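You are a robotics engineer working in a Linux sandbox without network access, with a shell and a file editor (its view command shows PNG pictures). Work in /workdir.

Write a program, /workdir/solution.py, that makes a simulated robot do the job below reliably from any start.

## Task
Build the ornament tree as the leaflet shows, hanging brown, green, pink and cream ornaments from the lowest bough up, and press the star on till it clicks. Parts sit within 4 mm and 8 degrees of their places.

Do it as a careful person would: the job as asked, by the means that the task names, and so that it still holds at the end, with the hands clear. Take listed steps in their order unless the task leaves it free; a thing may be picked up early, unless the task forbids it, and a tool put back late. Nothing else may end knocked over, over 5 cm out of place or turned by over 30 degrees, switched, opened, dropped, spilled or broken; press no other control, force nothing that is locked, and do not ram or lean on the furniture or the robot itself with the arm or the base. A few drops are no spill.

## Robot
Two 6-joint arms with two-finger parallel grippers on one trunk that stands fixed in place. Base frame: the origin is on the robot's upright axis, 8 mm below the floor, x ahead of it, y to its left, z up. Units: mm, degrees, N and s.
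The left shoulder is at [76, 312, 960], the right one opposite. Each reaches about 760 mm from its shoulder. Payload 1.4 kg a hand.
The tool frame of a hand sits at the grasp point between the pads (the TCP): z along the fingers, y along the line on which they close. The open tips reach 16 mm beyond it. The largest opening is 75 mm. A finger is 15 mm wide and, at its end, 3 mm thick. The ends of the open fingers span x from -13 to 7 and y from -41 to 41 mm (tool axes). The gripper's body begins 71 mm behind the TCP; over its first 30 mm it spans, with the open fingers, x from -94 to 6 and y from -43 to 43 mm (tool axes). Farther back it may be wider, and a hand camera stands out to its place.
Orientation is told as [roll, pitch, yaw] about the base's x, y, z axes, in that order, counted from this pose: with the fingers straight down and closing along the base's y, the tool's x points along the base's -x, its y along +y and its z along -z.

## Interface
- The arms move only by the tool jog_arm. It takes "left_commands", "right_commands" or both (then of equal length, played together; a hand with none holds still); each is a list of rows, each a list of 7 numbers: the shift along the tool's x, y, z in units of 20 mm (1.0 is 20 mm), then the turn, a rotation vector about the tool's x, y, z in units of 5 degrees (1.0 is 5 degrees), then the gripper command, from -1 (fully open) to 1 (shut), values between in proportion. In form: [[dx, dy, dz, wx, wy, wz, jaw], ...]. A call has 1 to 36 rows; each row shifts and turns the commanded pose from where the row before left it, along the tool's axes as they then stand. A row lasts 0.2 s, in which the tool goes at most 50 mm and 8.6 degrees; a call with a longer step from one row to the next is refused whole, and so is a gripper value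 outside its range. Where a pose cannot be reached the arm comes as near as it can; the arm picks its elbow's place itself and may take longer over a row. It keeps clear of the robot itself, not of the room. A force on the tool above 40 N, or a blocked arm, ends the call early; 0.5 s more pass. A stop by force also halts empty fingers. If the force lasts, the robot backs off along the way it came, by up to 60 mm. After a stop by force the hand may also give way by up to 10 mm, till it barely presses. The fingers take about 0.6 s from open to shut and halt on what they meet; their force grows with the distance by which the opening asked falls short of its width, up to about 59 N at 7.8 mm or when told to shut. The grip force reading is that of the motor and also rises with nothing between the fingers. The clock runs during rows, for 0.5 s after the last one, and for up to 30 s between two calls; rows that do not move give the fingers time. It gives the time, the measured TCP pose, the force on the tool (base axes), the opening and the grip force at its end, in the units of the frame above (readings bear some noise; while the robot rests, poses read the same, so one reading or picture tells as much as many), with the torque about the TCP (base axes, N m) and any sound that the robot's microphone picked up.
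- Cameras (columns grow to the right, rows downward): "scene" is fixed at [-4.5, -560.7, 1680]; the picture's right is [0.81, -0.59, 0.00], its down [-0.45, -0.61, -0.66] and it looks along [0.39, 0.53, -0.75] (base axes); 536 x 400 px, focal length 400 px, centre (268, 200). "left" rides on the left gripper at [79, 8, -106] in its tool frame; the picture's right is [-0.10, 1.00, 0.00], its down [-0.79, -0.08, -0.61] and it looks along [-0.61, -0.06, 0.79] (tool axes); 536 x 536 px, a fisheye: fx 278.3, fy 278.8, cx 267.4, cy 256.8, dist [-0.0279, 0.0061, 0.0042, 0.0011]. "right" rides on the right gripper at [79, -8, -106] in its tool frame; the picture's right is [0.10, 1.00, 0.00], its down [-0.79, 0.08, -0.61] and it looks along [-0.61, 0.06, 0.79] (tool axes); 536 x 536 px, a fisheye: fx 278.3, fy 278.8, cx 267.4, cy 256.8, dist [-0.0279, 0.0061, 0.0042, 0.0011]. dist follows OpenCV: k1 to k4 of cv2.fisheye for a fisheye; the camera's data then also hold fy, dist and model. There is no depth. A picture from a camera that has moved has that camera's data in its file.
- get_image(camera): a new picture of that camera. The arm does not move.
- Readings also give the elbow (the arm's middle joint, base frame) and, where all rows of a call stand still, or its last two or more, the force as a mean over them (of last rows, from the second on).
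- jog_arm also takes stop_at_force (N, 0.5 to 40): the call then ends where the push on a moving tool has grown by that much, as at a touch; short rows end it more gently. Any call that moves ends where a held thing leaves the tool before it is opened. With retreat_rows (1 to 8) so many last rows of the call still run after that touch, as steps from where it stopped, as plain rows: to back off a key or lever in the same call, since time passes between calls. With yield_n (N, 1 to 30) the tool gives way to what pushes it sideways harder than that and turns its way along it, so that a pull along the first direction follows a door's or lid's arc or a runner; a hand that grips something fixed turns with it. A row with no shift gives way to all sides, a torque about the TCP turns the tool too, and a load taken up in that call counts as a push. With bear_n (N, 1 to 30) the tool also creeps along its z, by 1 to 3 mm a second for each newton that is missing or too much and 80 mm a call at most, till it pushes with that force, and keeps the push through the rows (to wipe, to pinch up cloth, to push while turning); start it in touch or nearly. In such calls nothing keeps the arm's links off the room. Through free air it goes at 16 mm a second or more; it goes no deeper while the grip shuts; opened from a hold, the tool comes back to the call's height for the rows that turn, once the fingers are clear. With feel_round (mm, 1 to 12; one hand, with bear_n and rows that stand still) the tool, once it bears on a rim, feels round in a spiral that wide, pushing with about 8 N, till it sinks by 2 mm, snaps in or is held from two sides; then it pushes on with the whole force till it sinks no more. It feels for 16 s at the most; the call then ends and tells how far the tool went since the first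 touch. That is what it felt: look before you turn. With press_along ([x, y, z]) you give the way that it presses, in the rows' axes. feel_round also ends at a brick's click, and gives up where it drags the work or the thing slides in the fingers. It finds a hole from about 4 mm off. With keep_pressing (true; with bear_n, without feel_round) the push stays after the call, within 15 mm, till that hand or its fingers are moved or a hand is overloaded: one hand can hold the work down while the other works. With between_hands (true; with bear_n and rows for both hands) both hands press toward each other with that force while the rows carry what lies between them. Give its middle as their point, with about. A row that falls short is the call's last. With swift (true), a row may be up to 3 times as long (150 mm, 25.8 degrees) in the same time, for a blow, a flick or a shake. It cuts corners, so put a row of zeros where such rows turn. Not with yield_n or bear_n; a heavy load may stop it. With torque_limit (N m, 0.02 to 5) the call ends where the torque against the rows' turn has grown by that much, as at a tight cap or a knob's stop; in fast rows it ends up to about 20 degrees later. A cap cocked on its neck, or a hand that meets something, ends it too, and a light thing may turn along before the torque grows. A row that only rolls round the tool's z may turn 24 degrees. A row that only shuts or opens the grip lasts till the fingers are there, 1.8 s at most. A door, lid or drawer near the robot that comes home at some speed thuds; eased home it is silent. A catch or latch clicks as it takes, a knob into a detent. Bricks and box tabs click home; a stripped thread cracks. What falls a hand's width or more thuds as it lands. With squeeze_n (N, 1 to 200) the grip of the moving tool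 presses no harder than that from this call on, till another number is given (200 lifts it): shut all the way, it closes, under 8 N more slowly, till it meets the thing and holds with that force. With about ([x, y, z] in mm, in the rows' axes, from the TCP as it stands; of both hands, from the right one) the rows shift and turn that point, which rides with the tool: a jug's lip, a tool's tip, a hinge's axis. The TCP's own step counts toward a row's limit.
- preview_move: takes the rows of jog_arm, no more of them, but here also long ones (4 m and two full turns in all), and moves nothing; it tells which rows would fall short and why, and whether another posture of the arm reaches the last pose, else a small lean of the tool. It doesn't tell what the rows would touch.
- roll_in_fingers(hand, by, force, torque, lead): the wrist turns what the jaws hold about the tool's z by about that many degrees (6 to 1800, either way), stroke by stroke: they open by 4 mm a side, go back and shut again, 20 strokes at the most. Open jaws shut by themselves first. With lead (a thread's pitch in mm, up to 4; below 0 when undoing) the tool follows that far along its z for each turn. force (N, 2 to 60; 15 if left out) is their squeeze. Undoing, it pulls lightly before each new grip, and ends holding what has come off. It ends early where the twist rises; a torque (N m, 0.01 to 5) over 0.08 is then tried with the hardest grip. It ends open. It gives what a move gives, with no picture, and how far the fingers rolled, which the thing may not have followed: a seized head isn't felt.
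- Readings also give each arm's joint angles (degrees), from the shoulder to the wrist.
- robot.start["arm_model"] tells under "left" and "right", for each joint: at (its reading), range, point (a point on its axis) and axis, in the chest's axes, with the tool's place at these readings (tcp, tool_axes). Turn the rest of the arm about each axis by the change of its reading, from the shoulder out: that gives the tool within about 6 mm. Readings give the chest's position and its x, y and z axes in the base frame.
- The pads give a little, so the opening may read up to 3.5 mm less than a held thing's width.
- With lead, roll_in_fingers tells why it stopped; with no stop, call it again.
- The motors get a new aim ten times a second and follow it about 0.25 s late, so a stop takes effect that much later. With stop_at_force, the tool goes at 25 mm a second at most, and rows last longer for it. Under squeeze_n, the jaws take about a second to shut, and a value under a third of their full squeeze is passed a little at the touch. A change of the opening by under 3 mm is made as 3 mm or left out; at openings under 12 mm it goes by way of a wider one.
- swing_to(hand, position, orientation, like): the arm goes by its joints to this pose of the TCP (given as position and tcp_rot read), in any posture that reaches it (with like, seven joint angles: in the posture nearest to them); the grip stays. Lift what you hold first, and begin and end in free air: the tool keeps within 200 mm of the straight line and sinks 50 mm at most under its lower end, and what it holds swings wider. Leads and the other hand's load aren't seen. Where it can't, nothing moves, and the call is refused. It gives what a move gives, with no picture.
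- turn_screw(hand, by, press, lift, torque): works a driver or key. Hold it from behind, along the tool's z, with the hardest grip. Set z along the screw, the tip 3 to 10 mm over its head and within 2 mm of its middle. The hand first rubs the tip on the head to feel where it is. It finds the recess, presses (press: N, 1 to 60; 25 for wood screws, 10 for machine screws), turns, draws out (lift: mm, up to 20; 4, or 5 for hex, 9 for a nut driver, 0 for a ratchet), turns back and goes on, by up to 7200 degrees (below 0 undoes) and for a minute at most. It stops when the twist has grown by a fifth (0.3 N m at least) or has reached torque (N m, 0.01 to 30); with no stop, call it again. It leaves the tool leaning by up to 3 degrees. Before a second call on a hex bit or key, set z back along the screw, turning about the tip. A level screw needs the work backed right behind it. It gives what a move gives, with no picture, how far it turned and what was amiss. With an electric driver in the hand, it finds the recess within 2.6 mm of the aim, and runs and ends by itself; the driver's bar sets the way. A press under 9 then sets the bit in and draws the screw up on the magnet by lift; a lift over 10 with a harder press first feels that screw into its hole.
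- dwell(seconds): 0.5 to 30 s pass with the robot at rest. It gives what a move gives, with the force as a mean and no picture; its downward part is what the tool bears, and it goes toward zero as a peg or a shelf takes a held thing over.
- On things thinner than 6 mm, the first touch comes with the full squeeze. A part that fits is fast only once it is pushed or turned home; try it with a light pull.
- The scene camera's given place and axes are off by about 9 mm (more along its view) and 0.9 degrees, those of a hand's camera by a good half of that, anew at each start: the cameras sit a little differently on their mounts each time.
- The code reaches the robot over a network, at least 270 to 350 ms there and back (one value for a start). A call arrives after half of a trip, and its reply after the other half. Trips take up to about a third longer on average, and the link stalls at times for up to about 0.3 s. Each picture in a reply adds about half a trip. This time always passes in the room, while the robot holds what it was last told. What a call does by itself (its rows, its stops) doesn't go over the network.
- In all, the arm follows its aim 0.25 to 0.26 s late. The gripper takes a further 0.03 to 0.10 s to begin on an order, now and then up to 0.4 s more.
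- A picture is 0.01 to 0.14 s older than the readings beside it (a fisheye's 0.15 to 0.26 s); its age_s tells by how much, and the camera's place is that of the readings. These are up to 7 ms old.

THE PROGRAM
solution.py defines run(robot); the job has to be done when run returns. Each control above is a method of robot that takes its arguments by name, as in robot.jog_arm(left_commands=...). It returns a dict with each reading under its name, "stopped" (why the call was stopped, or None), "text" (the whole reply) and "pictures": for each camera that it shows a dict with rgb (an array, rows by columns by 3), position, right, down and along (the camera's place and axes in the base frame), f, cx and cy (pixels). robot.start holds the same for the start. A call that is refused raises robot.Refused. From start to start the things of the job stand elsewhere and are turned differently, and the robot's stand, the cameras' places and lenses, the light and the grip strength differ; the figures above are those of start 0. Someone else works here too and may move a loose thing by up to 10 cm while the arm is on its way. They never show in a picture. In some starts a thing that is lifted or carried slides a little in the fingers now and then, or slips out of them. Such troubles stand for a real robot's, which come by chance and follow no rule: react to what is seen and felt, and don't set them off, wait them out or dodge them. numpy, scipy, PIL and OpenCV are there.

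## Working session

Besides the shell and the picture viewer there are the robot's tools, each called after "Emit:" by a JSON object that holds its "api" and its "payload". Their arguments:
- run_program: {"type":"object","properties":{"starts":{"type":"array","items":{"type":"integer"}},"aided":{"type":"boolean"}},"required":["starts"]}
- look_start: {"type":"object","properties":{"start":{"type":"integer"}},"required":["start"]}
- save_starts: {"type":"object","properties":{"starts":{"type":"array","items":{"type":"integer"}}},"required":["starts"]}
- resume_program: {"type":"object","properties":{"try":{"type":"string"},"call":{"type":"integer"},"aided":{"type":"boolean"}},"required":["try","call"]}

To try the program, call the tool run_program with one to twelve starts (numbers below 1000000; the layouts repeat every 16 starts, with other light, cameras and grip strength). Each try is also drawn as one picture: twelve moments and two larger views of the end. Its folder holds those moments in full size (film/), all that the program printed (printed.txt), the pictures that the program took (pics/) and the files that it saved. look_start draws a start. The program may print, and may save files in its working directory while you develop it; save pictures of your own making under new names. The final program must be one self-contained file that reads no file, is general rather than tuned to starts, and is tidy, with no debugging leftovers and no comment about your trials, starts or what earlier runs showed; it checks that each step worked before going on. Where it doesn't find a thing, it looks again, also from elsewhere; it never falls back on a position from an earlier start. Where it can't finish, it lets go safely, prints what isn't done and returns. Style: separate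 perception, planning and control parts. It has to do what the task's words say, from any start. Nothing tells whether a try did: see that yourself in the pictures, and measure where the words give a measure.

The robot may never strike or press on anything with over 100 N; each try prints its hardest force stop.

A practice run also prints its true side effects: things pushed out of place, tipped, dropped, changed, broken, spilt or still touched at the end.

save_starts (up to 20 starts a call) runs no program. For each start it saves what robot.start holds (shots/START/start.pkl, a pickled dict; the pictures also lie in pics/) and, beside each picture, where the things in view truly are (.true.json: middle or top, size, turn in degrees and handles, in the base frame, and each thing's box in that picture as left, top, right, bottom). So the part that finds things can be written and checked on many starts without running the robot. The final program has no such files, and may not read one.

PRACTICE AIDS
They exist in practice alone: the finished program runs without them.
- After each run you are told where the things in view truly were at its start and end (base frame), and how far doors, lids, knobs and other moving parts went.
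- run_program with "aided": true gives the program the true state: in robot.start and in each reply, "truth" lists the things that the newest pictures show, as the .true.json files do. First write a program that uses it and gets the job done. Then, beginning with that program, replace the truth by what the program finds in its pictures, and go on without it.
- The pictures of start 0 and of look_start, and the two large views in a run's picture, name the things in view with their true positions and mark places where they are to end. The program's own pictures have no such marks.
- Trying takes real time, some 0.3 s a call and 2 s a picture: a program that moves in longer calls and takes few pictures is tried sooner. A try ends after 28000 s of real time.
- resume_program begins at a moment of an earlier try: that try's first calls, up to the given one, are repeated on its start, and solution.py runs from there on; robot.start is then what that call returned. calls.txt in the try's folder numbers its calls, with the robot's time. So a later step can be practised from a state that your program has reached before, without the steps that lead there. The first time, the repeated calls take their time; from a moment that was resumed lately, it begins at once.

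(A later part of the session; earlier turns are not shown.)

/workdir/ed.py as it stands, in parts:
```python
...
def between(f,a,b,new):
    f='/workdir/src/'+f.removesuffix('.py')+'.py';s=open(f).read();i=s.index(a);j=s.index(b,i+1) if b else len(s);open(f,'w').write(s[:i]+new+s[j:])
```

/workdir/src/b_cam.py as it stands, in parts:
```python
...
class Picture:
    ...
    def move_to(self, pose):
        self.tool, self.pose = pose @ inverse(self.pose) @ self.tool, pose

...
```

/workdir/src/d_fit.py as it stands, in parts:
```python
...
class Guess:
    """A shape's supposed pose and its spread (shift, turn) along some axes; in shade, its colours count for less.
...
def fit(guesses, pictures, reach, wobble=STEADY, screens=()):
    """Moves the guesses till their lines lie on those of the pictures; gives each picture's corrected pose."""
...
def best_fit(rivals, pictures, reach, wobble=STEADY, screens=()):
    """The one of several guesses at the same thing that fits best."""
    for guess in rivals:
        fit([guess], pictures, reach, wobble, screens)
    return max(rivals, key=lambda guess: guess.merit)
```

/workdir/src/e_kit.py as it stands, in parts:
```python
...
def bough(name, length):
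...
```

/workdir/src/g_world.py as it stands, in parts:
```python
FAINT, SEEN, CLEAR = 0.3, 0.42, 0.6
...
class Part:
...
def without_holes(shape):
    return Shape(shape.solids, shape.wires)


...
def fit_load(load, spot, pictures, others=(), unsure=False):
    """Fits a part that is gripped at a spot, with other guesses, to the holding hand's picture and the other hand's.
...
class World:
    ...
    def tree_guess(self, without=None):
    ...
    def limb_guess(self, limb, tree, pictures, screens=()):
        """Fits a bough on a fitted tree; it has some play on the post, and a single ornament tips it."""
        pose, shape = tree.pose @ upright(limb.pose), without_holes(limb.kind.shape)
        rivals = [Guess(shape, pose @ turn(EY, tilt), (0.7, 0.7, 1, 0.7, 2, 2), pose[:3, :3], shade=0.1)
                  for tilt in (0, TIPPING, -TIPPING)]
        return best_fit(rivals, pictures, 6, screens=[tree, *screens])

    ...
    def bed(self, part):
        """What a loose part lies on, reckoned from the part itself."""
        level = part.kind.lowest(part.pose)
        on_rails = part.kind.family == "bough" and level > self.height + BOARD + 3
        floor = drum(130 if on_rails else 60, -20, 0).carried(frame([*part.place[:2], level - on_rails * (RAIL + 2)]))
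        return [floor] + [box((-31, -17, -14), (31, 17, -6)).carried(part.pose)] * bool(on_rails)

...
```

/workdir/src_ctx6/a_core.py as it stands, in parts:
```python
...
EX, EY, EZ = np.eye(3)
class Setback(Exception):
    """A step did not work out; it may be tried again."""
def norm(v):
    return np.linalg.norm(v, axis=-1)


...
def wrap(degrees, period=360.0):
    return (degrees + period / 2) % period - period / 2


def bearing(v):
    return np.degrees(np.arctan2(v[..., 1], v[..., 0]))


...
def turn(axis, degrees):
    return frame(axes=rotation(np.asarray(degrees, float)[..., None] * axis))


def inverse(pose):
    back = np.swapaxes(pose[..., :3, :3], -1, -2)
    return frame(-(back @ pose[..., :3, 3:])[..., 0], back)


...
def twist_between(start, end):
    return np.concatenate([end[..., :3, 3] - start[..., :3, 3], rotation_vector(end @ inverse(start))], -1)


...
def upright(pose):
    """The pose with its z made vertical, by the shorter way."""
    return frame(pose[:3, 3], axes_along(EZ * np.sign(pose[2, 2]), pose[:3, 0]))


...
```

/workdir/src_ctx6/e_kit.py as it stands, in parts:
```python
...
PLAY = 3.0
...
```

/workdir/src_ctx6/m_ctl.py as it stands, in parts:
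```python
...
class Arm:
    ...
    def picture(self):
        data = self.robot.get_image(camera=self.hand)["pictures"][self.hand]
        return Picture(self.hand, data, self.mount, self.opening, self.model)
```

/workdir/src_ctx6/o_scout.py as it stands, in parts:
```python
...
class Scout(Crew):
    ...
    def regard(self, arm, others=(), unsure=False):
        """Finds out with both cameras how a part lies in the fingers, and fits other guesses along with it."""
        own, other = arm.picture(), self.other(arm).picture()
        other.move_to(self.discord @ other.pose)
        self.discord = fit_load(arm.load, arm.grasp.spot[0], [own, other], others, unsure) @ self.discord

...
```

```bash
cd /workdir && cat src/h_plan.py src/m_ctl.py src/x.py
```

```text
# =============================================================================
# Planning: clearance and paths
# =============================================================================

ROBOT_BODY = [box((-150, -432, 793), (154, 432, 852)), box((-150, -50, 850), (-18, 50, 1750)),
              *(Block(frame([60, y, 925]), (57, 57, 80), cylinder=True) for y in (300, -300))]
UNEXPLORED = [box((230, -900, 600), (1200, 900, 1022)), box((560, -900, 600), (1200, 900, 1110)),
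              box((100, 570, 600), (1200, 900, 1600))]
PARKED = np.array([-35.0, -28, 100, 75, 90, -20])
SURVEY = np.array([[-20.0, -7, 91, 78, 91, 4], [-15, 13, 70, 78, 103, 61], [5, 14, 66, 78, 112, 75],
                   [0, 13, 70, 80, 90, 0], [-25, 1, 80, 78, 66, -40], [-18, 11, 72, 82, 68, -98],
                   [24, 1, 84, 80, 74, -77], [61, 21, 69, 62, 114, -91], [28, 17, 66, 74, 85, -11],
                   [24, 27, 54, 81, 78, 98], [35, 26, 55, 65, 87, 58]])
CAMERA = np.array([79.0, 0, -106])
FAR = 45.0


@cache
def hand_spheres(side, opening):
    """Spheres (x, y, z, radius) that fill the gripper and its camera, in the tool frame."""
    spheres = []
    for z, back, thickness in ((14.5, -6, 3), (7.5, -12, 3.7), (0, -19, 4.5), (-8, -26, 6.3), (-16, -34, 8.7),
                               (-26, -43, 13), (-38, -54, 17), (-50, -70, 21), (-62, -96, 23)):
        radius, front = thickness / 2, 7.5 - z / 14
        for x in np.linspace(back + radius, front - radius, round((front - back) / max(thickness, 6.5))):
            spheres += [(x, sign * (opening / 2 + radius), z, radius) for sign in (1, -1)]
    spheres += [(x, y, -83, 18) for x in (-80, -56, -32, -6) for y in (-30, -10, 10, 30)]
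    spheres += [(x, y, -80, 15) for x in (-87, -1) for y in (-37, 37)]
    spheres += [(-44, 0, z, 37) for z in (-110, -138, -166)] + [(-82, 0, -104, 21)]
    spheres += [(x, 5 * side, -124, 11) for x in (0, 15, 30, 45, 60)] + [(88, 9 * side, -120, 24)]
    return np.array(spheres, float)


LINK_SPHERES = {
    1: np.array([(0, 0, 170, 40), (0, 0, 264, 58)], float),
    2: np.array([(40, 0, 45, 55), (100, 0, 60, 40), (150, 0, 60, 40), (200, 0, 60, 40)], float),
    3: np.array([(0, 0, 0, 46), (30, 0, 45, 36), (74, 0, 52, 35), (74, 0, 78, 35)], float),
}
ARM_SPHERES = sum(map(len, LINK_SPHERES.values()))


def carried_spheres(pose, spheres):
    centres = apply(pose, spheres[:, :3])
    return np.concatenate([centres, np.broadcast_to(spheres[:, 3:], centres.shape[:-1] + (1,))], -1)


def gaps(spheres, blocks):
    """Each sphere's distance to the nearest block, up to FAR."""
    flat = spheres.reshape(-1, 4)
    x, y, z, radius = np.ascontiguousarray(flat.T, np.float32)
    nearest = np.full(len(flat), FAR)
    for block in blocks:
        centre = np.float32(block.pose[:3, 3])
        extent = np.float32(abs(block.pose[:3, :3]) @ block.half + block.radius + FAR)
        near = np.flatnonzero((abs(z - centre[2]) - radius < extent[2]) & (abs(y - centre[1]) - radius < extent[1]))
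        near = near[abs(x[near] - centre[0]) - radius[near] < extent[0]]
        if len(near):
            nearest[near] = np.minimum(nearest[near], block.distance(flat[near, :3]) - flat[near, 3])
    return nearest.reshape(spheres.shape[:-1])


@dataclass
class Space:
    """The room in which one arm moves, with its opening and with spheres round its load (tool frame)."""

    model: ArmModel
    blocks: list
    opening: float = 75.0
    load: np.ndarray = field(default_factory=lambda: np.zeros((0, 4)))

    def spheres(self, links):
        hand = np.vstack([hand_spheres(self.model.side, round(self.opening)), self.load])
        return np.concatenate([carried_spheres(links[k], s) for k, s in (*LINK_SPHERES.items(), (5, hand))], -2)

    def obstacles(self, joints):
        """The arm in a posture, as the other arm has to reckon with it."""
        spheres = self.spheres(self.model.links(joints))
        return [Cluster(spheres[:ARM_SPHERES] + [0, 0, 0, 10]), Cluster(spheres[ARM_SPHERES:])]

    def clearance(self, joints):
        """Free distance round the arm for each posture; far below zero if the joints do not allow it."""
        allowed = self.model.slack(joints) > 1
        links = self.model.links(joints[allowed])
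        spheres = self.spheres(links)
        hand = spheres[:, ARM_SPHERES:]
        beside = (hand[..., :3] - links[1][:, None, :3, 3]) @ links[1][:, :3, :3]
        beside[..., 2] -= np.clip(beside[..., 2], 0, 264)
        result = np.full(allowed.shape, -99.0)
        result[allowed] = np.minimum(gaps(spheres, self.blocks).min(-1), (norm(beside) - hand[..., 3]).min(-1) - 50)
        return result

    def travel_of(self, joints):
        """How far any part of the arm goes from each posture to the next."""
        return norm(np.diff(self.spheres(self.model.links(joints))[..., :3], axis=0)).max(-1)

    def between(self, start, end):
        return np.linspace(start, end, int(self.travel_of(np.linspace(start, end, 5)).sum() / 9) + 2)

    def corners(self, start, goal):
        """Postures joined by free straight legs, found by growing random trees from both ends."""
        ends = np.array([start, goal])
        at_ends = self.clearance(ends)
        places = self.model.tool(ends)[:, :3, 3]

        def free_part(a, b):
            joints = self.between(a, b)
            away = norm(self.model.tool(joints)[:, None, :3, 3] - places) + abs(joints[:, None] - ends).max(-1)
            free = self.clearance(joints) >= np.minimum((at_ends - 1.5 + 0.08 * away).min(1), 16)
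            return joints[:np.argmin(np.r_[True, free[1:], False])], free[1:].all()

        if free_part(start, goal)[1]:
            return ends
        random = np.random.default_rng(0)
        trees = [[[start]], [[goal]]]
        for step in range(500):
            own, other = trees[step % 2], trees[1 - step % 2]
            if random.random() < 0.7:
                twist = np.r_[random.normal([0, 0, 90], 60), random.normal(0, 20, 3)] * random.uniform(0.3, 1.5)
                aim = self.model.solve(nudged(self.model.tool(own[random.integers(len(own))][-1]), twist))
            else:
                aim = random.uniform([-70, -30, 50, 0, 50, -100], [70, 40, 130, 85, 130, 100])
            if np.isnan(aim).any():
                continue
            branch = min(own, key=lambda way: norm(way[-1] - aim))
            reached, _ = free_part(branch[-1], aim)
            if len(reached) < 3:
                continue
            own.append(branch + [reached[-1]])
            facing = min(other, key=lambda way: norm(way[-1] - reached[-1]) * random.uniform(0.6, 1))
            if free_part(reached[-1], facing[-1])[1]:
                way = (own[-1] + facing[::-1])[::-1 if step % 2 else 1]
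                way = [q for a, b in itertools.pairwise(way) for q in np.linspace(a, b, 4)[:-1]] + [goal]
                kept = [0]
                for k in range(len(way) - 1):
                    if k == kept[-1]:
                        kept.append(next((j for j in range(len(way) - 1, k + 1, -1) if free_part(way[k], way[j])[1]), k + 1))
                return np.array(way)[kept]
        raise Setback("found no free way for the arm")

    def path(self, start, goal, speed=42.0):
        """One posture for each row of a free way, slower near obstacles and at corners."""
        rows = []
        for a, b in itertools.pairwise(self.corners(start, goal)):
            joints = self.between(a, b)
            steps = self.travel_of(joints)
            run = np.r_[0, np.cumsum(steps)]
            pace = np.clip(np.minimum(1.2 * self.clearance(joints), 10 + np.minimum(run, 0.5 * (run[-1] - run))), 8, speed)
            clock = np.r_[0, np.cumsum(steps / pace[1:] + 1e-6)]
            share = np.interp(np.linspace(0, clock[-1], int(clock[-1]) + 2)[1:], clock, np.linspace(0, 1, len(clock)))
            rows.append(a + share[:, None] * (b - a))
        return np.concatenate(rows)


def tool_axes(heading, pitch, roll=0.0):
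    """The tool pointing down, then rolled, pitched (below zero: pointing ahead) and headed."""
    return turn(EZ, heading) @ turn(EY, pitch) @ turn(EX, roll) @ turn(EY, 180)


def in_sight(points, eyes, blocks):
    """The share of the points that each eye can see past the blocks."""
    toward = eyes[:, None, None] - points[:, None]
    line = points[:, None] + toward * np.geomspace(0.04, 0.9, 22)[:, None]
    return (gaps(np.concatenate([line, np.full(line.shape[:-1] + (1,), 2.5)], -1), blocks).min(-1) > 0).mean(-1)


def viewpoint(space, start, points, screens, rate, random, distance):
    """A posture from which the camera sees the points past the screens; rate judges the directions to look from."""
    count, model, target = 6000, space.model, points.mean(0)
    heading = bearing(target - model.base[:3, 3]) + random.normal(0, 12, count)
    pitch, roll, spin = random.uniform([-125, -85, -110], [20, 85, 110], (count, 3)).T
    inward = random.uniform(0, 20, count)
    rays = rotation(np.column_stack([random.uniform(-1, 1, count) * (18 + inward), -inward, 0 * inward])) @ EZ
    away = distance + random.exponential(45, count)
    tools = frame(target) @ tool_axes(heading, pitch, roll) @ turn(EZ, spin) @ frame(-CAMERA - away[:, None] * rays)
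    joints, eyes = model.solve(tools), apply(tools, CAMERA)
    merit = rate(unit(eyes - target)) - away / 120 - np.nan_to_num(norm(joints - start)) / 250
    order = np.argsort(-merit)
    best = (-np.inf, None)
    for batch in np.array_split(order[model.slack(joints[order]) > 3], 16):
        if not len(batch) or merit[batch[0]] < best[0]:
            break
        batch = batch[space.clearance(joints[batch]) > 18]
        if len(batch):
            total = merit[batch] + 5 * (in_sight(points, eyes[batch], screens) - 1)
            best = max(best, (total.max(), batch[total.argmax()]))
    if best[1] is None:
        raise Setback("found no place to look from")
    return joints[best[1]]


# =============================================================================
# Control
# =============================================================================

def stated_tool(reply, hand):
    axes = Rotation.from_euler("xyz", reply[hand + "_tcp_rot"], degrees=True).as_matrix()
    return frame(reply[hand + "_position"], axes @ np.diag([-1.0, 1, -1]))


class Arm:
    """One arm, commanded in true poses; its load is a part in the tool frame."""

    def __init__(self, robot, hand):
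        self.robot, self.hand = robot, hand
        self.nominal, self.model = ArmModel(hand), ArmModel(hand)
        self.mount = inverse(stated_tool(robot.start, hand)) @ stated_camera(robot.start["pictures"][hand])
        self.jaw, self.load, self.grasp, self.clicked = -1.0, None, None, False
        self.read(robot.start)
        # The pose last commanded, and the twist by which it leads the tool when nothing touches.
        self.aim, self.lead = self.stated, np.zeros(6)

    def read(self, reply):
        self.reply = reply
        self.stated = stated_tool(reply, self.hand)
        self.readings = self.nominal.solve(self.stated)
        if np.isnan(self.readings).any():
            self.readings = np.delete(reply[self.hand + "_joint angles"], 2)
        self.opening = reply[self.hand + "_grip_width"]
        self.force = np.array(reply[self.hand + "_force"])

    @property
    def joints(self):
        return self.model.joints(self.readings)

    @property
    def tool(self):
        return self.model.tool(self.joints)

    @property
    def hold(self):
        """The grasp as it has turned out."""
        return replace(self.grasp, tool=inverse(self.load.pose)[None], width=np.array([self.opening]))

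    def space(self, blocks):
        load = carried_spheres(self.load.pose, self.load.kind.spheres) if self.load else np.zeros((0, 4))
        return Space(self.model, blocks, self.opening, load)

    @property
    def obstacles(self):
        return self.space([]).obstacles(self.joints)

    def jog(self, rows, **options):
        """One call; tells whether it ran to its end."""
        try:
            self.read(self.robot.jog_arm(**{self.hand + "_commands": rows}, **options))
        except self.robot.Refused as refusal:
            raise Setback(f"a move of the {self.hand} arm was refused") from refusal
        text = self.reply["text"]
        self.clicked |= bool(re.search("heard:.*(snap|click)", text))
        through = not self.reply["stopped"] and "out of reach" not in text
        for row in np.array(rows):
            self.aim = self.aim @ frame(20 * row[:3], rotation(5 * row[3:6])) if through else self.stated
        if self.load and (self.opening < 0.4 * self.grasp.width[0] or "left the tool" in text):
            kind, self.load = self.load.kind, None
            raise Setback(f"the {kind.name} slipped out of the {self.hand} hand")
        return through

    def still(self, count):
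        return [[0.0] * 6 + [self.jaw]] * count

    def rows(self, poses, push):
        joints = self.model.solve(np.asarray(poses))
        if np.isnan(joints).any():
            raise Setback("a pose is out of reach")
        rows, last = [], self.aim
        readings = self.model.readings(joints) + np.reshape(push, (-1, 1)) * self.model.give(joints)
        for goal in nudged(self.nominal.tool(readings), self.lead):
            for pose in straight(last, goal, 48, 8.4):
                step, last = inverse(last) @ pose, pose
                rows.append(np.r_[step[:3, 3] / 20, rotation_vector(step) / 5, self.jaw].tolist())
        return rows

    def feel(self, poses, push=0.0, rest=0, **options):
        """Runs through poses in touch with something, pressing down by push; tells whether nothing stopped it."""
        rows = self.rows(poses, push) + self.still(rest)
        return all(self.jog(rows[k:k + 36], **options) for k in range(0, len(rows), 36))

    def follow(self, poses, rest=0, touching=False):
        if not touching:
            if norm(twist_between(self.stated, self.aim) / [6, 6, 6, 1.2, 1.2, 1.2]) > 1:
                self.aim = self.stated
            self.lead = twist_between(self.stated, self.aim)
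        if not self.feel(poses, rest=rest):
            raise Setback(f"the {self.hand} arm was held up on its way")

    def move(self, *poses, step=8.0, **options):
        legs = itertools.pairwise([self.tool, *poses])
        self.follow(np.concatenate([straight(start, end, step, step / 2) for start, end in legs]), **options)

    def reach(self, *poses, step=8.0):
        """Moves through free air and makes up for what the soft joints fall short by."""
        self.move(*poses, step=step)
        for _ in range(2):
            short = twist_between(self.tool, poses[-1])
            if 1.4 < norm(short) < 7:
                self.move(nudged(self.tool, 0.7 * short))

    def open_to(self, width):
        self.jaw = max(1 - width / 37.5, -1)
        self.jog(self.still(1))

    def shut(self, force):
        self.jaw = 1.0
        self.jog(self.still(1), squeeze_n=force)

    def picture(self):
        data = self.robot.get_image(camera=self.hand)["pictures"][self.hand]
        return Picture(self.hand, data, self.mount, self.opening, self.model)


import pickle,time,sys
np.set_printoptions(precision=2,suppress=True,linewidth=170)
PICS=[];JOGS=[]
_jog=Arm.jog
def _j(self,rows,**o):
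    try: return _jog(self,rows,**o)
    finally:
        r=self.reply;odd=[l for l in r['text'].splitlines() if l.strip() and not l.startswith(('stops so far','left_','right_','chest','time_s','left joints','right joints'))]
        print(f"{'!!' if odd else '  '}{r['time_s']:.0f} {self.hand[0]} n{len(rows)}",o or '',self.tool[:3,3].round(1),'lead',twist_between(self.stated,self.aim).round(1),'F',self.force.round(),'w',self.opening,' '.join(odd)[:300])
Arm.jog=_j
_pic=Arm.picture
def _p(self):
    p=_pic(self);p.n=len(PICS);p.errors=self.model.errors;p.load=self.load and (self.load.kind.name,self.load.pose,self.grasp.spot[0]);PICS.append(0);pickle.dump([p.__dict__],open(f'p{p.n}.pkl','wb'));return p
Arm.picture=_p
_lv=Calibration.level
def _l(self,*a):
    _lv(self,*a);n=len(self.pictures)/2;both=(sum_by(self.point,1.*(self.view<n)*(self.miss<1))>0)&(sum_by(self.point,1.*(self.view>=n)*(self.miss<1))>0);print('LINKS',both.sum())
Calibration.level=_l
_sv=Scout.survey
def _s(self,j):
    _sv(self,j);W=self.world;print('SURVEY',round(time.process_time()),W.stand[:3,3],{k.name:W.missing(k) for k in KIT if W.missing(k)})
Scout.survey=_s
_cf=World.confirm
def _c(self,step,ps):
    r=_cf(self,step,ps);pickle.dump(dict(stand=self.stand,built=[(p.kind.name,p.pose) for p in self.built.values()],loose=[(p.kind.name,p.pose) for p in self.loose],height=self.height,blocks=[[b.__dict__ for b in x] for x in (self.fixtures,self.boards)]),open(f'w{len(self.built)}.pkl','wb'));return r
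World.confirm=_c
NS=[0]
def shot(gs,views,c,half=45,name=''):
    ims=[]
    for p in views:
        u=p.project(c);h=half*278/norm(c-p.eye);s=-150/h;M=np.array([[s,0,150-s*u[0]],[0,s,150-s*u[1]]]);im=cv2.warpAffine(cv2.convertScaleAbs(p.rgb[...,::-1],alpha=1.3),M,(300,300),flags=cv2.INTER_CUBIC)
        for k,g in enumerate(gs):
            for m in visible_marks(g,gs,p):
                for x in p.project(apply(g.pose,m[1]))*s+M[:,2]: cv2.circle(im,tuple(int(v) for v in np.round(x*4)),3,[(0,0,255),(255,255,0),(255,0,255),(0,255,0)][k%4],-1,cv2.LINE_AA,2)
        cv2.putText(im,f'{NS[0]} {name} {p.hand[0]}{p.n}',(3,14),0,0.45,(255,255,255));ims.append(im)
    cv2.imwrite(f'd{NS[0]:03d}.png',np.hstack(ims));print('shot',NS[0],name,' | '.join(f'{g.support:.2f} '+' '.join(f'{k}{v:.2f}' for k,v in g.seen.items()) for g in gs if g.seen));NS[0]+=1
_fit=fit;LAST={}
def fit(gs,ps,*a,**k):
    v=_fit(gs,ps,*a,**k);f=sys._getframe(1).f_code.co_name
    if f=='fit_load': shot(gs,v,gs[0].pose[:3,3],55,sys._getframe(4).f_code.co_name)
    elif f=='best_fit': LAST[id(gs[0])]=v
    return v
_bf=best_fit
def best_fit(r,ps,*a,**k):
    LAST.clear();p0=r[0].pose;g=_bf(r,ps,*a,**k);f=sys._getframe(1).f_code.co_name
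    if f not in('fit_load','best_of','find_stand'): shot([g],LAST[id(g)],g.pose[:3,3],55,f)
    print('   rivals',np.array([x.merit for x in r]),twist_between(p0,g.pose).round(1));return g
_fl=fit_load
def fit_load(load,*a,**k):
    p0=load.pose;r=_fl(load,*a,**k);c=a[1][0].tool[:3,3];print('   inhand',twist_between(p0,load.pose).round(1),'discord',(apply(r,c)-c).round(1));return r
PATIENCE=3
_run=run
def run(robot):
    import traceback
    try: _run(robot)
    except Exception as e:
        print('Giving CRASH',traceback.format_exc());sys.stdout.flush();sys.tracebacklimit=0;raise RuntimeError('crash, see log.txt') from None
```

```bash
cd /workdir && cat t34.py t24.py; sed -n '/^def fit(/,$p' src/d_fit.py; sed -n '/^class Guess/,/^def /p' src/d_fit.py
```

```text
exec(open('dev.py').read())
ims=[]
for run in sys.argv[1:]:
    last=None
    for a,b,W,s in aims(run):
        if not s: continue
        new=last is None or norm(last-b.eye)>5;last=b.eye;t0=time.time()
        if new: load=Part(KINDS[a.load[0]],a.load[1]);D=frame()
        limb=W.built[s.limb];tree=W.tree_guess(limb);lg=Guess(without_holes(limb.kind.shape),W.stand@limb.pose,(4,4,3,2,2,2));b0=b.pose;b.move_to(D@b.pose)
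        try: V,S=fit_load(load,spot_of(a),[a,b],[tree,lg],new)
        except Setback as e: print(a.n,e);continue
        g=W.limb_guess(limb,tree,V,S);D=V[1].pose@inverse(b0);c=a.tool[:3,3]
        aim=g.pose@inverse(s.limb.way[-1])@s.way[0];off=apply(inverse(aim)@S[0].pose,42*EZ)-42*EZ
        print(run[-2:],a.n,'N'*int(new),len(W.built),'off',off.round(1),'limb',twist_between(frame(),inverse(tree.pose@s.limb.way[-1])@g.pose).round(1),'disc',(apply(D,c)-c).round(1),*(f'{x.merit:.2f}' for x in (*S,tree,g)),'w%.2f %.2f'%(S[0].seen.get('wire',0),g.seen.get('wire',0)),round(time.time()-t0),flush=True)
        if new:
          for v in V: im=show([S[0],g,tree,S[1]],v,42,c=apply(S[0].pose,28*EZ));cv2.putText(im,f'{run[-2:]} {v.n}',(3,14),0,.45,(0,255,255));ims.append(im)
ims+=[0*ims[0]]*(-len(ims)%6);cv2.imwrite(f'v/a{run[-2:]}.png',np.vstack([np.hstack(ims[k:k+6]) for k in range(0,len(ims),6)]))
# smoke test of the logging wrappers
exec(open('dev.py').read());exec(open('src/x.py').read());os.chdir('/tmp')
A=survey_pics('017_start16');M={h:ArmModel(h) for h in HANDS};C=Calibration(A,M);st,v=find_stand(A);C.level(np.degrees(np.cross(EZ,st[:3,2])),v)
a,b=P('015_start14',54),P('015_start14',55)
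def f():
    def g(): print(fit_load(Part(KINDS[a.load[0]],a.load[1]),spot_of(a),[a,b],(),True).shape)
    g()
f()
def fit(guesses, pictures, reach, wobble=STEADY, screens=()):
    """Moves the guesses till their lines lie on those of the pictures; gives each picture's corrected pose."""
    first, starts = 6 * len(guesses), [guess.pose for guess in guesses]
    swell = first + 6 * len(pictures)
    # The state holds a twist for each guess and each picture, and by how much blur swells each outline.
    spreads = [*(guess.spread for guess in guesses), np.broadcast_to(wobble, (len(pictures), 2)).repeat(3),
               [0.1] * len(guesses) * len(pictures)]
    stiffness = np.diag(np.concatenate(spreads) ** -2.0)
    axes = linalg.block_diag(*(guess.axes for guess in guesses for _ in range(2)))
    stiffness[:first, :first] = axes @ stiffness[:first, :first] @ axes.T
    state, views = np.zeros(len(stiffness)), [picture.twin() for picture in pictures]
    reaches = np.repeat(np.geomspace(reach, 1.0, 2 + int(np.log2(reach))), 3)
    for round_, reach in enumerate(reaches):
        if round_ % 3 == 0:
            marks = [(g, v, *mark) for g, guess in enumerate(guesses) for v, view in enumerate(views)
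                     for mark in visible_marks(guess, [*guesses, *screens], view)]
        normal, slope = stiffness.copy(), -stiffness @ state
        tally = [{} for _ in guesses]
        for g, v, material, points, outward in marks:
            pose, view = guesses[g].pose, views[v]
            places = apply(pose, points)
            pixels, by_place, by_camera = pixel_slopes(view, places)
            along = (by_place @ np.cross(outward @ pose[:3, :3].T, places - view.eye)[..., None])[..., 0]
            across = unit(along[:, ::-1] * [-1, 1])
            scales = view.lens[0] / norm(places - view.eye)
            scale = np.median(scales)
            within = np.clip(reach * scale, 2.0, 40)
            miss, strength = find_lines(view, material, guesses[g].shade, pixels, across, scale, within)
            rows = np.zeros((len(miss), len(state)))
            by_shift = (across[:, None] @ by_place)[:, 0]
            rows[:, 6 * g:6 * g + 6] = np.hstack([by_shift, np.cross(np.radians(places - pose[:3, 3]), by_shift)])
            rows[:, first + 6 * v:first + 6 * v + 6] = (across[:, None] @ by_camera)[:, 0, :6]
            rows[:, swell + g * len(views) + v] = material not in ("wire", "hole", "edge")
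            noise = np.hypot(0.65, ROUGHNESS.get(material, 0.15) * scales)
            weight = strength / (1 + (miss / np.maximum(within / 3, noise)) ** 2) / noise ** 2
            normal += rows.T @ (rows * weight[:, None])
            slope += rows.T @ (weight * miss)
            hits = (strength > 0.25) * np.exp(-0.3 * (miss / noise) ** 2)
            tally[g][material] = tally[g].get(material, 0) + np.array([hits.sum(), len(hits)])
        state += np.linalg.solve(normal, slope)
        for g, guess in enumerate(guesses):
            guess.pose = nudged(starts[g], state[6 * g:6 * g + 6])
        for v, view in enumerate(views):
            view.move_to(nudged(pictures[v].pose, state[first + 6 * v:first + 6 * v + 6]))
        state[swell:] = 0
    for g, guess in enumerate(guesses):
        hits, count = sum(tally[g].values(), np.array([0, 5]))
        guess.support, guess.evidence = hits / count, hits - 0.3 * count
        guess.seen = {material: hits / (count + 3) for material, (hits, count) in tally[g].items() if material != "edge"}
    return views


def best_fit(rivals, pictures, reach, wobble=STEADY, screens=()):
    """The one of several guesses at the same thing that fits best."""
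    for guess in rivals:
        fit([guess], pictures, reach, wobble, screens)
    return max(rivals, key=lambda guess: guess.merit)


class Guess:
    """A shape's supposed pose and its spread (shift, turn) along some axes; in shade, its colours count for less.

    Fitting tells what share of its lines were seen, in all and by material, and how much speaks for it.
    """

    shape: Shape
    pose: np.ndarray
    spread: tuple = (0.01,) * 6
    axes: np.ndarray = field(default_factory=lambda: np.eye(3))
    shade: float = 0.0
    support: float = 0.0
    seen: dict = field(default_factory=dict)
    evidence: float = 0.0

    @property
    def merit(self):
        return np.mean([self.support, *self.seen.values()])


def hand_screen(picture):
```

```bash
cd /workdir && cat > /tmp/e.py <<'EOF'
from ed import *
between('g_world','    def limb_guess(self','    def bed(self','''    def scaffold(self, step):
        """Guesses at the tree and, apart from it, at the bough that a step's ornament goes on."""
        limb = self.built.get(step.limb)
        boughs = [Guess(without_holes(limb.kind.shape), self.stand @ limb.pose, (4, 4, 3, 2, 2, 2))] if limb else []
        return [self.tree_guess(limb), *boughs]

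    def anchor(self, step):
        """The frame in which a step's way counts: that of the stand, but for the play of an ornament's bough."""
        return self.stand @ self.built[step.limb].pose @ inverse(step.limb.way[-1]) if step.limb else self.stand

    def adopt(self, step, scaffold, pictures, screens=()):
        """Takes over the poses of a fitted scaffold; the bough, which a single ornament tips, is first fitted afresh."""
        tree, limb = scaffold[0], self.built.get(step.limb)
        if limb:
            pose = tree.pose @ upright(limb.pose)
            rivals = [Guess(scaffold[1].shape, pose @ turn(EY, tilt), (0.7, 0.7, 1, 0.7, 2, 2), pose[:3, :3], shade=0.1)
                      for tilt in (0, TIPPING, -TIPPING)]
            scaffold[1] = best_fit(rivals, pictures, 6, screens=[tree, *screens])
        if scaffold[-1].merit < SEEN:
            raise Setback(f"the place of the {step.kind.name} is not to be seen")
        self.stand = upright(tree.pose)
        if limb:
            limb.pose = inverse(self.stand) @ scaffold[1].pose

    def confirm(self, step, pictures):
        """Counts a step's part as built in if the pictures show it in its place."""
        kind, scaffold = step.kind, self.scaffold(step)
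        pictures = fit(scaffold, pictures, 10)
        self.adopt(step, scaffold, pictures)
        place = upright(inverse(self.stand) @ self.anchor(step) @ step.way[-1])
        yaws = {"bough": (0, 5, -5, 12, -12), "ornament": (0, 25, -25)}.get(kind.family, [0])
        rivals = [Guess(without_holes(kind.shape), self.stand @ place @ turn(EZ, yaw), (4, 4, 4, 4, 4, 10), shade=0.1)
                  for yaw in yaws]
        guess = best_fit(rivals, pictures, 7, screens=scaffold)
        pose = inverse(self.stand) @ guess.pose
        print('CONFIRM', twist_between(place, pose).round(1))
        if guess.merit > SEEN and norm((pose - place)[:3, 3]) < (12 if kind.family == "ornament" else 5):
            self.built[step] = Part(kind, place)
            if kind.family == "bough":
                swivel = bearing(pose[:3, 0]) - bearing(place[:3, 0])
                play = np.clip(wrap(swivel), -PLAY, PLAY)
                self.stand, self.built[step].pose = self.stand @ turn(EZ, swivel - play), place @ turn(EZ, play)
        return step in self.built

''')
between('o_scout','    def regard(self','    def confirm(self','''    def regard(self, arm, others=(), unsure=False):
        """Finds out with both cameras how a part lies in the fingers, and fits other guesses along with it."""
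        own, other = arm.picture(), self.other(arm).picture()
        reckoned = other.pose
        other.move_to(self.discord @ reckoned)
        pictures, screens = fit_load(arm.load, arm.grasp.spot[0], [own, other], others, unsure)
        self.discord = pictures[1].pose @ inverse(reckoned)
        return pictures, screens

''')
EOF
PYTHONPATH=. python3 /tmp/e.py; cat ed.py; grep -n "def upright" -A6 src/*.py | head -12; cat src/i_grasp.py
```

```text
def sub(f,a,b,n=1):
    f='/workdir/src/'+f.removesuffix('.py')+'.py';s=open(f).read();assert a in s,(f,a);open(f,'w').write(s.replace(a,b,n))
def between(f,a,b,new):
    f='/workdir/src/'+f.removesuffix('.py')+'.py';s=open(f).read();i=s.index(a);j=s.index(b,i+1) if b else len(s);open(f,'w').write(s[:i]+new+s[j:])
src/a_core.py:111:def upright(pose):
src/a_core.py-112-    """The pose with its z made vertical, by the shorter way."""
src/a_core.py-113-    return frame(pose[:3, 3], axes_along(EZ * np.sign(pose[2, 2]), pose[:3, 0]))
src/a_core.py-114-
src/a_core.py-115-
src/a_core.py-116-def straight(start, end, step=20.0, turn_step=5.0):
src/a_core.py-117-    """Poses along the straight way from start (left out) to end."""
# =============================================================================
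# Planning: grasps, hand-overs and places
# =============================================================================

SPARE = 11.0
HOVER = 12.0
APPROACH = 45.0
WIGGLE = 4.0
STAR_PUSHES = (3, 6, 9, 13, 17, 21, 25, 29, 33)


@dataclass
class Grasps:
    """Tool poses in a part's frame, the spots and widths that they grip, and how good they are for carrying and placing."""

    tool: np.ndarray
    spot: np.ndarray
    width: np.ndarray
    carrying: np.ndarray
    placing: np.ndarray

    def __getitem__(self, index):
        return Grasps(*(values[index] for values in vars(self).values()))

    @property
    def gape(self):
        """How wide a hand opens to take the part from the other one."""
        return np.maximum(self.width + SPARE + 3, 30)


def hand_gaps(side, tools, openings, blocks):
    """The least distance from the blocks of a hand at each of the tool poses."""
    least, steps = np.zeros(len(tools)), np.round(openings / 2) * 2
    for opening in np.unique(steps):
        chosen = np.flatnonzero(steps == opening)
        for batch in np.array_split(chosen, len(chosen) // 2000 + 1):
            least[batch] = gaps(carried_spheres(tools[batch], hand_spheres(side, opening)), blocks).min(-1)
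    return least


@cache
def grasps_for(kind):
    """Random grasps of a kind of part, in which the hand touches it only with the pads."""
    random, count = np.random.default_rng(0), {"bough": 40000, "star": 24000}.get(kind.family, 10000)
    spin, depth, style = random.uniform([0, 2, 0], [360, 7, 1], (count, 3)).T
    spot, (slant, carrying, placing) = np.zeros((count, 3)), np.zeros((3, count))
    if kind.family == "bough":
        length, flat, askew = kind.shape.wires[0][0, 0], style < 0.2, style > 0.4
        spot[:, 0] = random.uniform(8 - length, length - 8, count) * np.where(askew, 1, random.random(count))
        spin = random.choice([0, 180], count)
        slant = askew * random.uniform(-40, 40, count) + flat * random.choice([-90, 90], count)
        across, lean = np.interp(abs(spot[:, 0]), [16, length], [25, 13]), np.radians(abs(slant))
        width = across * np.cos(lean) + 12 * np.sin(lean)
        # A slanted grip holds two opposite edges, of which one lies deeper between the fingers.
        stagger = askew * abs(across * np.sin(lean) - 12 * np.cos(lean))
        depth = depth + 5 * ~flat - stagger / 2 * (lean > 0.2)
        carrying = -abs(spot[:, 0]) / np.where(flat, 80, 20) - askew * (1 + lean * 4)
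        # Held by its edges, a bough would pivot in the fingers and jam on the post.
        placing = np.where(flat, -abs(spot[:, 0]) / 20, -np.inf)
    elif kind.family == "trunk":
        spot[:, 2] = random.uniform(-18, 23, count)
        width, carrying = 34 - 0.16 * spot[:, 2], -abs(spot[:, 2]) / 60
    elif kind.family == "bead":
        width = np.full(count, 31.0)
    elif kind.family == "star":
        # By the tube, by the faces, from notch to notch, or from a point to the opposite notch.
        style, point = np.digitize(style, [0.35, 0.5, 0.75]), 72 * random.integers(5, size=count)
        point, outward = point * (style > 1), np.choose(style, [random.uniform(-40, -32, count), random.uniform(0, 8, count), -12.5, 4])
        spot = outward[:, None] * (rotation(point[:, None] * EY) @ EZ)
        over = random.choice([0, 180], count)
        spin, slant = np.choose(style, [spin, over, 90, 90]), np.choose(style, [0, 0, point + over, point + over + 90])
        width, depth = np.choose(style, [20.0, 10, 35, 50]), depth + np.choose(style, [5, 4, 6, 6])
        carrying, placing = np.choose(style, [0, 0, -2, -3]), np.choose(style, [0, -1, -np.inf, -np.inf])
    else:
        slant, width = random.normal(0, 4 if "drop" in kind.name else 30, count), np.full(count, ORNAMENT)
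        carrying = -abs(slant) / 90
    tool = frame(spot) @ turn(EZ, spin) @ turn(EX, slant) @ turn(EY, random.uniform(0, 360, count)) @ frame(-depth[:, None] * EZ)
    return Grasps(tool, spot, width, carrying - (depth / 16) ** 2, placing)[hand_gaps(1, tool, width + 6, kind.blocks) > 0]


def lifted(tool, heights):
    """The tool drawn upward within the plane of its fingers."""
    closing = tool[..., :3, 1]
    return frame(np.asarray(heights, float)[:, None] * unit(EZ - closing * closing[..., 2:])[..., None, :]) @ tool[..., None, :, :]


def withdrawn(tool, distances):
    return tool[..., None, :, :] @ frame(-np.asarray(distances, float)[:, None] * EZ)


def ease(model, legs, wanted, strict=True):
    """How easily an arm runs through legs (tool poses by grasp, openings, blocks), for the wanted grasps."""
    least_slack, least_room = (5, 1) if strict else (1.5, -2)
    slack, room = np.where(wanted, 99.0, -99.0), np.full(len(wanted), FAR)
    for tools, _, _ in legs:
        left = slack > least_slack
        slack[left] = np.minimum(slack[left], model.slack(model.solve(tools[left])).min(-1))
    for tools, openings, blocks in legs:
        steps = np.round(openings / 4) * 4
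        for k, opening in itertools.product(range(tools.shape[1]), np.unique(steps)):
            left = (slack > least_slack) & (room > least_room) & (steps == opening)
            if left.any():
                room[left] = np.minimum(room[left], Space(model, blocks, opening).clearance(model.solve(tools[left, k])))
    merit = -5 / np.maximum(slack, 1) - 3 / np.maximum(room + 1, 1)
    return np.where((slack > least_slack) & (room > least_room), merit, -np.inf)


def varied(tools, merit, count, apart=25.0):
    """Indices of the best tool poses that differ clearly from each other."""
    merit, chosen = merit.copy(), []
    marks = apply(tools, np.array([[0, 0, 0], [0, 0, -70], [70, 0, -70]]))
    while len(chosen) < count and merit.max() > -np.inf:
        chosen.append(merit.argmax())
        merit[norm(marks - marks[chosen[-1]]).max(-1) < apart] = -np.inf
    return np.array(chosen, int)


@dataclass(eq=False)
class Step:
    """One part's way onto the tree, as its poses in the stand's frame; an ornament's step names that of its bough."""

    kind: Kind
    way: np.ndarray
    limb: object = None

    def variants(self):
        """(cost, way): the way itself, and makeshifts that leave the part to swing or slide into its place."""
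        if self.kind.family == "ornament":
            ring = frame(RING_HEIGHT * EZ)
            return [(norm(turns) / 8, self.way @ ring @ frame(axes=rotation(turns)) @ inverse(ring))
                    for turns in itertools.product((0, 20, -20, 40, -40), (0, 20, -20), (0, 22, -22))]
        heights = {"bough": (0, 25, 70, 130), "star": (0,)}.get(self.kind.family, (0, 25))
        return [(height / 25, raised(self.way, [0, 0, height])) for height in heights
                if height < self.way[1, 2, 3] - self.way[2, 2, 3] - 12]


@dataclass
class Route:
    step: Step
    way: np.ndarray
    cost: float


def hook_way(limb):
    """An ornament's poses in a bough's frame: before the hook's tip, round its dip, and hanging."""
    _, dip, tip = limb.shape.wires[0]
    return frame(np.array([tip + [HOVER, 0, -1], dip + [1, 0, 3], dip - (RING_RADIUS - 2) * EZ]) - RING_HEIGHT * EZ)


def leaflet_stages():
    """The leaflet's stages in their order; the steps within a stage may be taken in any order."""
    stages, height = [], DOME - POST
    for level, (limb, trinket) in enumerate(zip(BOUGHS, ORNAMENTS)):
        for kind in (BEAD if level else TRUNK, limb):
            way = frame((np.array([[PIN + HOVER], [0], [height]]) + kind.height / 2) * EZ) @ turn(EZ, 90 * level)
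            stages.append([Step(kind, way)])
            height += kind.height
        stages.append([Step(trinket, way[-1] @ end @ hook_way(limb), stages[-1][0]) for end in limb.alike])
    return stages + [[Step(STAR, frame((np.array([[PIN + HOVER], [PIN], [0]]) + STAR_TUBE) * EZ))]]


@dataclass
class Meeting:
    """A hand-over: the giver's posture and the taker's grasp."""

    merit: float
    joints: np.ndarray
    grasp: Grasps


class Planner:
    """Finds how a part gets to one of the steps' places: in one hand, or passed from hand to hand."""

    def __init__(self, models, steps, stand, blocks, table, random, leeway=0.0):
        self.models, self.kind, self.blocks, self.table, self.random = models, steps[0].kind, blocks, table, random
        self.stand, self.leeway, self.grasps = stand, leeway, grasps_for(self.kind)
        routes = [Route(step, way @ alike, cost) for step in steps for cost, way in step.variants() for alike in self.kind.alike]
        self.routes = sorted(routes, key=lambda route: route.cost)
        self.placeable, self.offers = cache(self.placeable), cache(self.offers)

    def partner(self, model):
        return self.models[model is self.models[0]]

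    def placing(self, model, grasps, route, strict=True):
        """For each grasp, the merit of taking the part along a route and letting go of it."""
        way = self.stand @ route.way
        dense = np.concatenate([way[:1]] + [straight(a, b, 25) for a, b in itertools.pairwise(way)])[::-1]
        wanted = grasps.placing > -np.inf
        if self.kind is STAR:
            pressing = model.solve(way[-1] @ grasps.tool)
            wanted &= model.slack(pressing + STAR_PUSHES[-1] * model.give(pressing)) > 3 * strict
        elif self.kind.family == "ornament":
            wanted &= gaps(carried_spheres(dense, self.kind.spheres[:1]), self.blocks).min() > -5
        else:
            dense = np.concatenate([dense, way[1] @ turn(EZ, [WIGGLE, -WIGGLE])])
        leaving = withdrawn(way[-1] @ grasps.tool, [0, 15, 30, APPROACH])
        legs = [(dense @ grasps.tool[:, None], grasps.width, self.blocks),
                (leaving, grasps.width + SPARE, self.blocks + Part(self.kind, way[-1]).blocks)]
        return grasps.placing - route.cost + ease(model, legs, wanted, strict)

    def placeable(self, model):
        merits = [self.placing(model, self.grasps, route) for route in self.routes if route.cost <= self.leeway]
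        return self.grasps.carrying + np.max(merits, 0)

    def route_for(self, model, grasp):
        """The best route for an arm that holds the part like this; None if there is none."""
        best, chosen = -np.inf, None
        for route in self.routes:
            if route.cost < min(-best, self.leeway + 3) and (merit := self.placing(model, grasp, route, strict=False)[0]) > best:
                best, chosen = merit, route
        return chosen

    def offers(self, model, count=2500):
        """Postures in which an arm may hold a part out to the other one, and their merits."""
        places = self.random.uniform([300, -130, 880], [540, 130, 1160], (count, 3))
        pitch, roll, spin = self.random.uniform([-135, -80, -112], [0, 80, 112], (count, 3)).T
        joints = model.solve(frame(places) @ tool_axes(bearing(places - model.base[:3, 3]), pitch, roll) @ turn(EZ, spin))
        inland = (self.table.half - abs(apply(inverse(self.table.pose), places)))[:, :2].min(1)
        merit = -5 / np.maximum(model.slack(joints), 1) + np.minimum(inland - 200, 0) / 150 - (places[:, 2] - 880) / 600
        good = Space(model, self.blocks).clearance(joints) > 25
        return joints[good], merit[good]

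    def finger_room(self, giver, held, taken):
        """The least gap between the two hands as the taker comes in and the giver draws back."""
        between, room = inverse(held.tool) @ taken.tool, FAR
        for opening, back, ahead in ((0, 0, (0, 20, APPROACH)), (SPARE, 0, (0,)), (SPARE, 20, (0,)), (SPARE, APPROACH, (0,))):
            hand = [Cluster(carried_spheres(frame(-back * EZ), hand_spheres(giver.side, round(held.width[0] + opening))))]
            for distance in ahead:
                tools = between @ frame(-distance * EZ)
                room = np.minimum(room, hand_gaps(-giver.side, tools, taken.width if opening else taken.gape, hand))
        return room

    def arm_room(self, giver, held, meeting):
        """The least gap round the arms at a hand-over, but for that between the hands."""
        taker, tool = self.partner(giver), giver.tool(meeting.joints)
        giving = Space(giver, self.blocks, held.width[0], carried_spheres(inverse(held.tool[0]), self.kind.spheres))
        taking = Space(taker, self.blocks)
        joints = taker.solve(withdrawn(tool @ inverse(held.tool[0]) @ meeting.grasp.tool[0], [0, APPROACH]))
        room = min(giving.clearance(giver.solve(withdrawn(tool, [0, APPROACH]))).min(), taking.clearance(joints).min())
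        if room < 0:
            return room
        spheres, (links, hand) = taking.spheres(taker.links(joints)), giving.obstacles(meeting.joints)
        return min(room, gaps(spheres, [links]).min(), gaps(spheres[:, :ARM_SPHERES], [hand]).min())

    def still_meets(self, giver, held, meeting):
        return self.finger_room(giver, held, meeting.grasp)[0] > 1.5 and self.arm_room(giver, held, meeting) > 8

    def meetings(self, giver, held, merit):
        """Hand-overs from a grasp to grasps of the other hand with the given merits, the better ones first."""
        taker, (postures, offer_merit) = self.partner(giver), self.offers(giver)
        if self.kind.family == "bough":
            # Seen end on, a bough is hard to aim at.
            merit = merit + np.minimum(norm(apply(self.grasps.tool, CAMERA)[:, 1:]) - 80, 0) / 25
        chosen = np.union1d(varied(self.grasps.tool, merit, 200, 12), varied(self.grasps.tool, merit, 150, 45))
        room = self.finger_room(giver, held, self.grasps[chosen])
        chosen, merit = chosen[room > 4], merit[chosen[room > 4]] - 8 / room[room > 4]
        parts = giver.tool(postures) @ inverse(held.tool[0])
        for k in varied(self.grasps.tool[chosen], merit, 40) if len(chosen) else ():
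            taken = self.grasps[chosen[k:k + 1]]
            slack = taker.slack(taker.solve(withdrawn(parts @ taken.tool[0], [0, APPROACH]))).min(-1)
            total = np.where(slack > 8, merit[k] + offer_merit - 10 / np.maximum(slack, 1), -np.inf)
            meetings = (Meeting(total[p], postures[p], taken) for p in np.argsort(-total)[:min(5, np.count_nonzero(slack > 8))])
            yield from itertools.islice((meeting for meeting in meetings if self.arm_room(giver, held, meeting) > 18), 1)

    def meeting(self, giver, held, twice=True):
        """The best hand-over after which the taker can place the part, or else pass it back for that."""
        taker = self.partner(giver)
        found = list(itertools.islice(self.meetings(giver, held, self.placeable(taker)), 4))
        if twice and not found:
            for meeting in itertools.islice(self.meetings(giver, held, self.grasps.carrying + self.grasps.placing), 8):
                if second := self.meeting(taker, meeting.grasp, twice=False):
                    found.append(Meeting(meeting.merit + second.merit, meeting.joints, meeting.grasp))
        return max(found, key=lambda meeting: meeting.merit, default=None)

    def picking(self, model, part, bed):
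        tools, width, blocks = lifted(part.pose @ self.grasps.tool, [0, 20, APPROACH]), self.grasps.width, self.blocks + bed
        return ease(model, [(tools, width + SPARE, blocks), (tools[:, :1], width, blocks)], width > 0)

    def pick(self, part, bed):
        """(merit, arm model, grasp) for taking up a loose part with as few hand-overs as may be; None if there is none."""
        picking = {model: self.picking(model, part, bed) for model in self.models}
        direct = {model: merit + self.placeable(model) for model, merit in picking.items() if merit.max() > -np.inf}
        options = [(merit.max(), model, merit.argmax()) for model, merit in direct.items() if merit.max() > -np.inf]
        for twice in (False, True):
            if max((merit for merit, _, _ in options), default=-np.inf) > (-np.inf if twice else -5):
                break
            for model, merit in picking.items():
                for k in varied(self.grasps.tool, merit + self.grasps.carrying, 2 if twice else 6):
                    if meeting := self.meeting(model, self.grasps[[k]], twice):
                        options.append((merit[k] + self.grasps.carrying[k] + meeting.merit, model, k))
        if options:
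            merit, model, k = max(options, key=lambda option: option[0])
            return merit, model, self.grasps[[k]]


def building_ease(models, world, stand, random):
    """How easily the arms reach all places of a tree that is turned like this stand."""
    blocks, total = world.blocks(), 0.0
    for step in itertools.chain(*leaflet_stages()):
        if step.kind.family in ("bough", "ornament"):
            planner = Planner(models, [step], stand, blocks, world.table, random)
            total += max(*(planner.placeable(model).max() for model in models), -10)
            if step.kind.family == "ornament" and gaps(carried_spheres(stand @ step.way, step.kind.spheres), world.blocks()).min() < 0:
                total -= 50
        blocks = blocks + Part(step.kind, stand @ step.way[-1]).blocks
    return total


def unloading(model, load, opening, blocks, table, random, count=6000):
    """A tool pose in which a held part all but rests on a free spot of the table."""
    kind = load.kind
    spots = apply(table.pose, random.uniform(-1, 1, (count, 3)) * (table.half - 90) * [1, 1, 0] + table.half * EZ)
    tilt, drop = random.exponential(8, count), 2 + random.exponential(6, count)
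    poses = turn(EZ, random.uniform(0, 360, count)) @ turn(EX, tilt) @ turn(EZ, random.uniform(0, 360, count))
    poses = poses @ random.choice(kind.rests.reshape(-1, 4, 4), count) @ random.choice(kind.alike, count)
    poses = frame(spots) @ raised(poses, drop - kind.lowest(poses))
    room = gaps(carried_spheres(poses, kind.spheres), [block for block in blocks if block is not table]).min(-1)
    tools = poses @ inverse(load.pose)
    legs = [(np.concatenate([lifted(tools, [0, APPROACH]), withdrawn(tools, [APPROACH])], 1), np.full(count, opening + SPARE), blocks)]
    merit = ease(model, legs, room > 10) + room / 15 - tilt / 8 - drop / 5
    if merit.max() == -np.inf:
        raise Setback(f"found no place to put the {kind.name} down")
    return tools[merit.argmax()]
```

```bash
cd /workdir && grep -h -B2 "would meet" runs/01[5-8]*/log.txt | cut -c1-420 | head -40; grep -c "would meet" runs/01[5-8]*/log.txt
```

```text
  358 r n13  [ 213.5  108.6 1004.7] lead [-0.6  0.6  0.6  0.  -0.2  0.4] F [0. 0. 0.] w 21.8 
  362 r n9  [159.7 160.6 951.5] lead [-0.9 -1.3 -0.2 -0.1 -0.1  0.1] F [ 0. -2. -1.] w 21.8 
!!364 r n35  [158.3 154.9 946.6] lead [0. 0. 0. 0. 0. 0.] F [-1.  2. -1.] w 21.8 right hand out of reach, approached as far as the arm can: row 2 (row 2: the arm would meet the robot's body; short by 6.0 mm and 1.0 degrees)
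--
  366 l n5  [348.3 -87.6 924.1] lead [-0.1 -0.1  2.4 -0.2  0.3  0.1] F [ 2. -2. -0.] w 22.9 
  368 l n6  [324.4 -64.3 892.1] lead [ 1.  -1.   2.3 -0.2  0.1 -0.1] F [ 2. -2. -1.] w 22.9 
!!371 r n36  [158.4 155.  946.6] lead [0. 0. 0. 0. 0. 0.] F [ 0.  2. -1.] w 21.8 right hand out of reach, approached as far as the arm can: row 1 (row 1: the arm would meet the robot's body; short by 19.0 mm and 3.0 degrees)
--
   rivals [0.1  0.1  0.1  0.06 0.06 0.06] [-1.2 -2.5  3.8  1.5 31.1  0. ]
  400 l n17  [280.5 168.4 802.6] lead [-1.   1.1 -2.1 -0.3 -0.1  0. ] F [-1.  0.  0.] w 75.0 
!!402 r n33  [251.7 -74.6 826.3] lead [0. 0. 0. 0. 0. 0.] F [-2. -4.  1.] w 74.9 right hand out of reach, approached as far as the arm can: row 3 (row 3: the arm would meet the robot's body; short by 10.0 mm and 3.0 degrees)
--
  1276 r n16  [533.5 123.4 976.3] lead [ 1.9 -3.  -1.9  0.1 -0.2 -0.3] F [4. 1. 0.] w 38.7 
  1277 l n1  [312.  -70.5 954.5] lead [ 0.9  1.7 -0.   0.4 -0.2  0.5] F [ 0. -1.  2.] w 58.2 
!!1278 l n35  [332.4 -52.8 996. ] lead [0. 0. 0. 0. 0. 0.] F [-0. -1.  1.] w 58.2 left hand out of reach, approached as far as the arm can: row 3 (row 3: the arm would meet the other arm; short by 18.0 mm and 2.0 degrees)
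runs/015_start12/log.txt:0
runs/015_start14/log.txt:0
runs/015_start2/log.txt:0
runs/015_start6/log.txt:2
runs/016_start2/log.txt:0
runs/016_start6/log.txt:0
runs/017_start16/log.txt:0
runs/017_start17/log.txt:0
runs/017_start18/log.txt:0
runs/017_start19/log.txt:0
runs/017_start22/log.txt:0
runs/017_start44/log.txt:0
runs/018_start16/log.txt:0
runs/018_start17/log.txt:0
runs/018_start18/log.txt:0
runs/018_start19/log.txt:1
runs/018_start22/log.txt:1
runs/018_start44/log.txt:0
```

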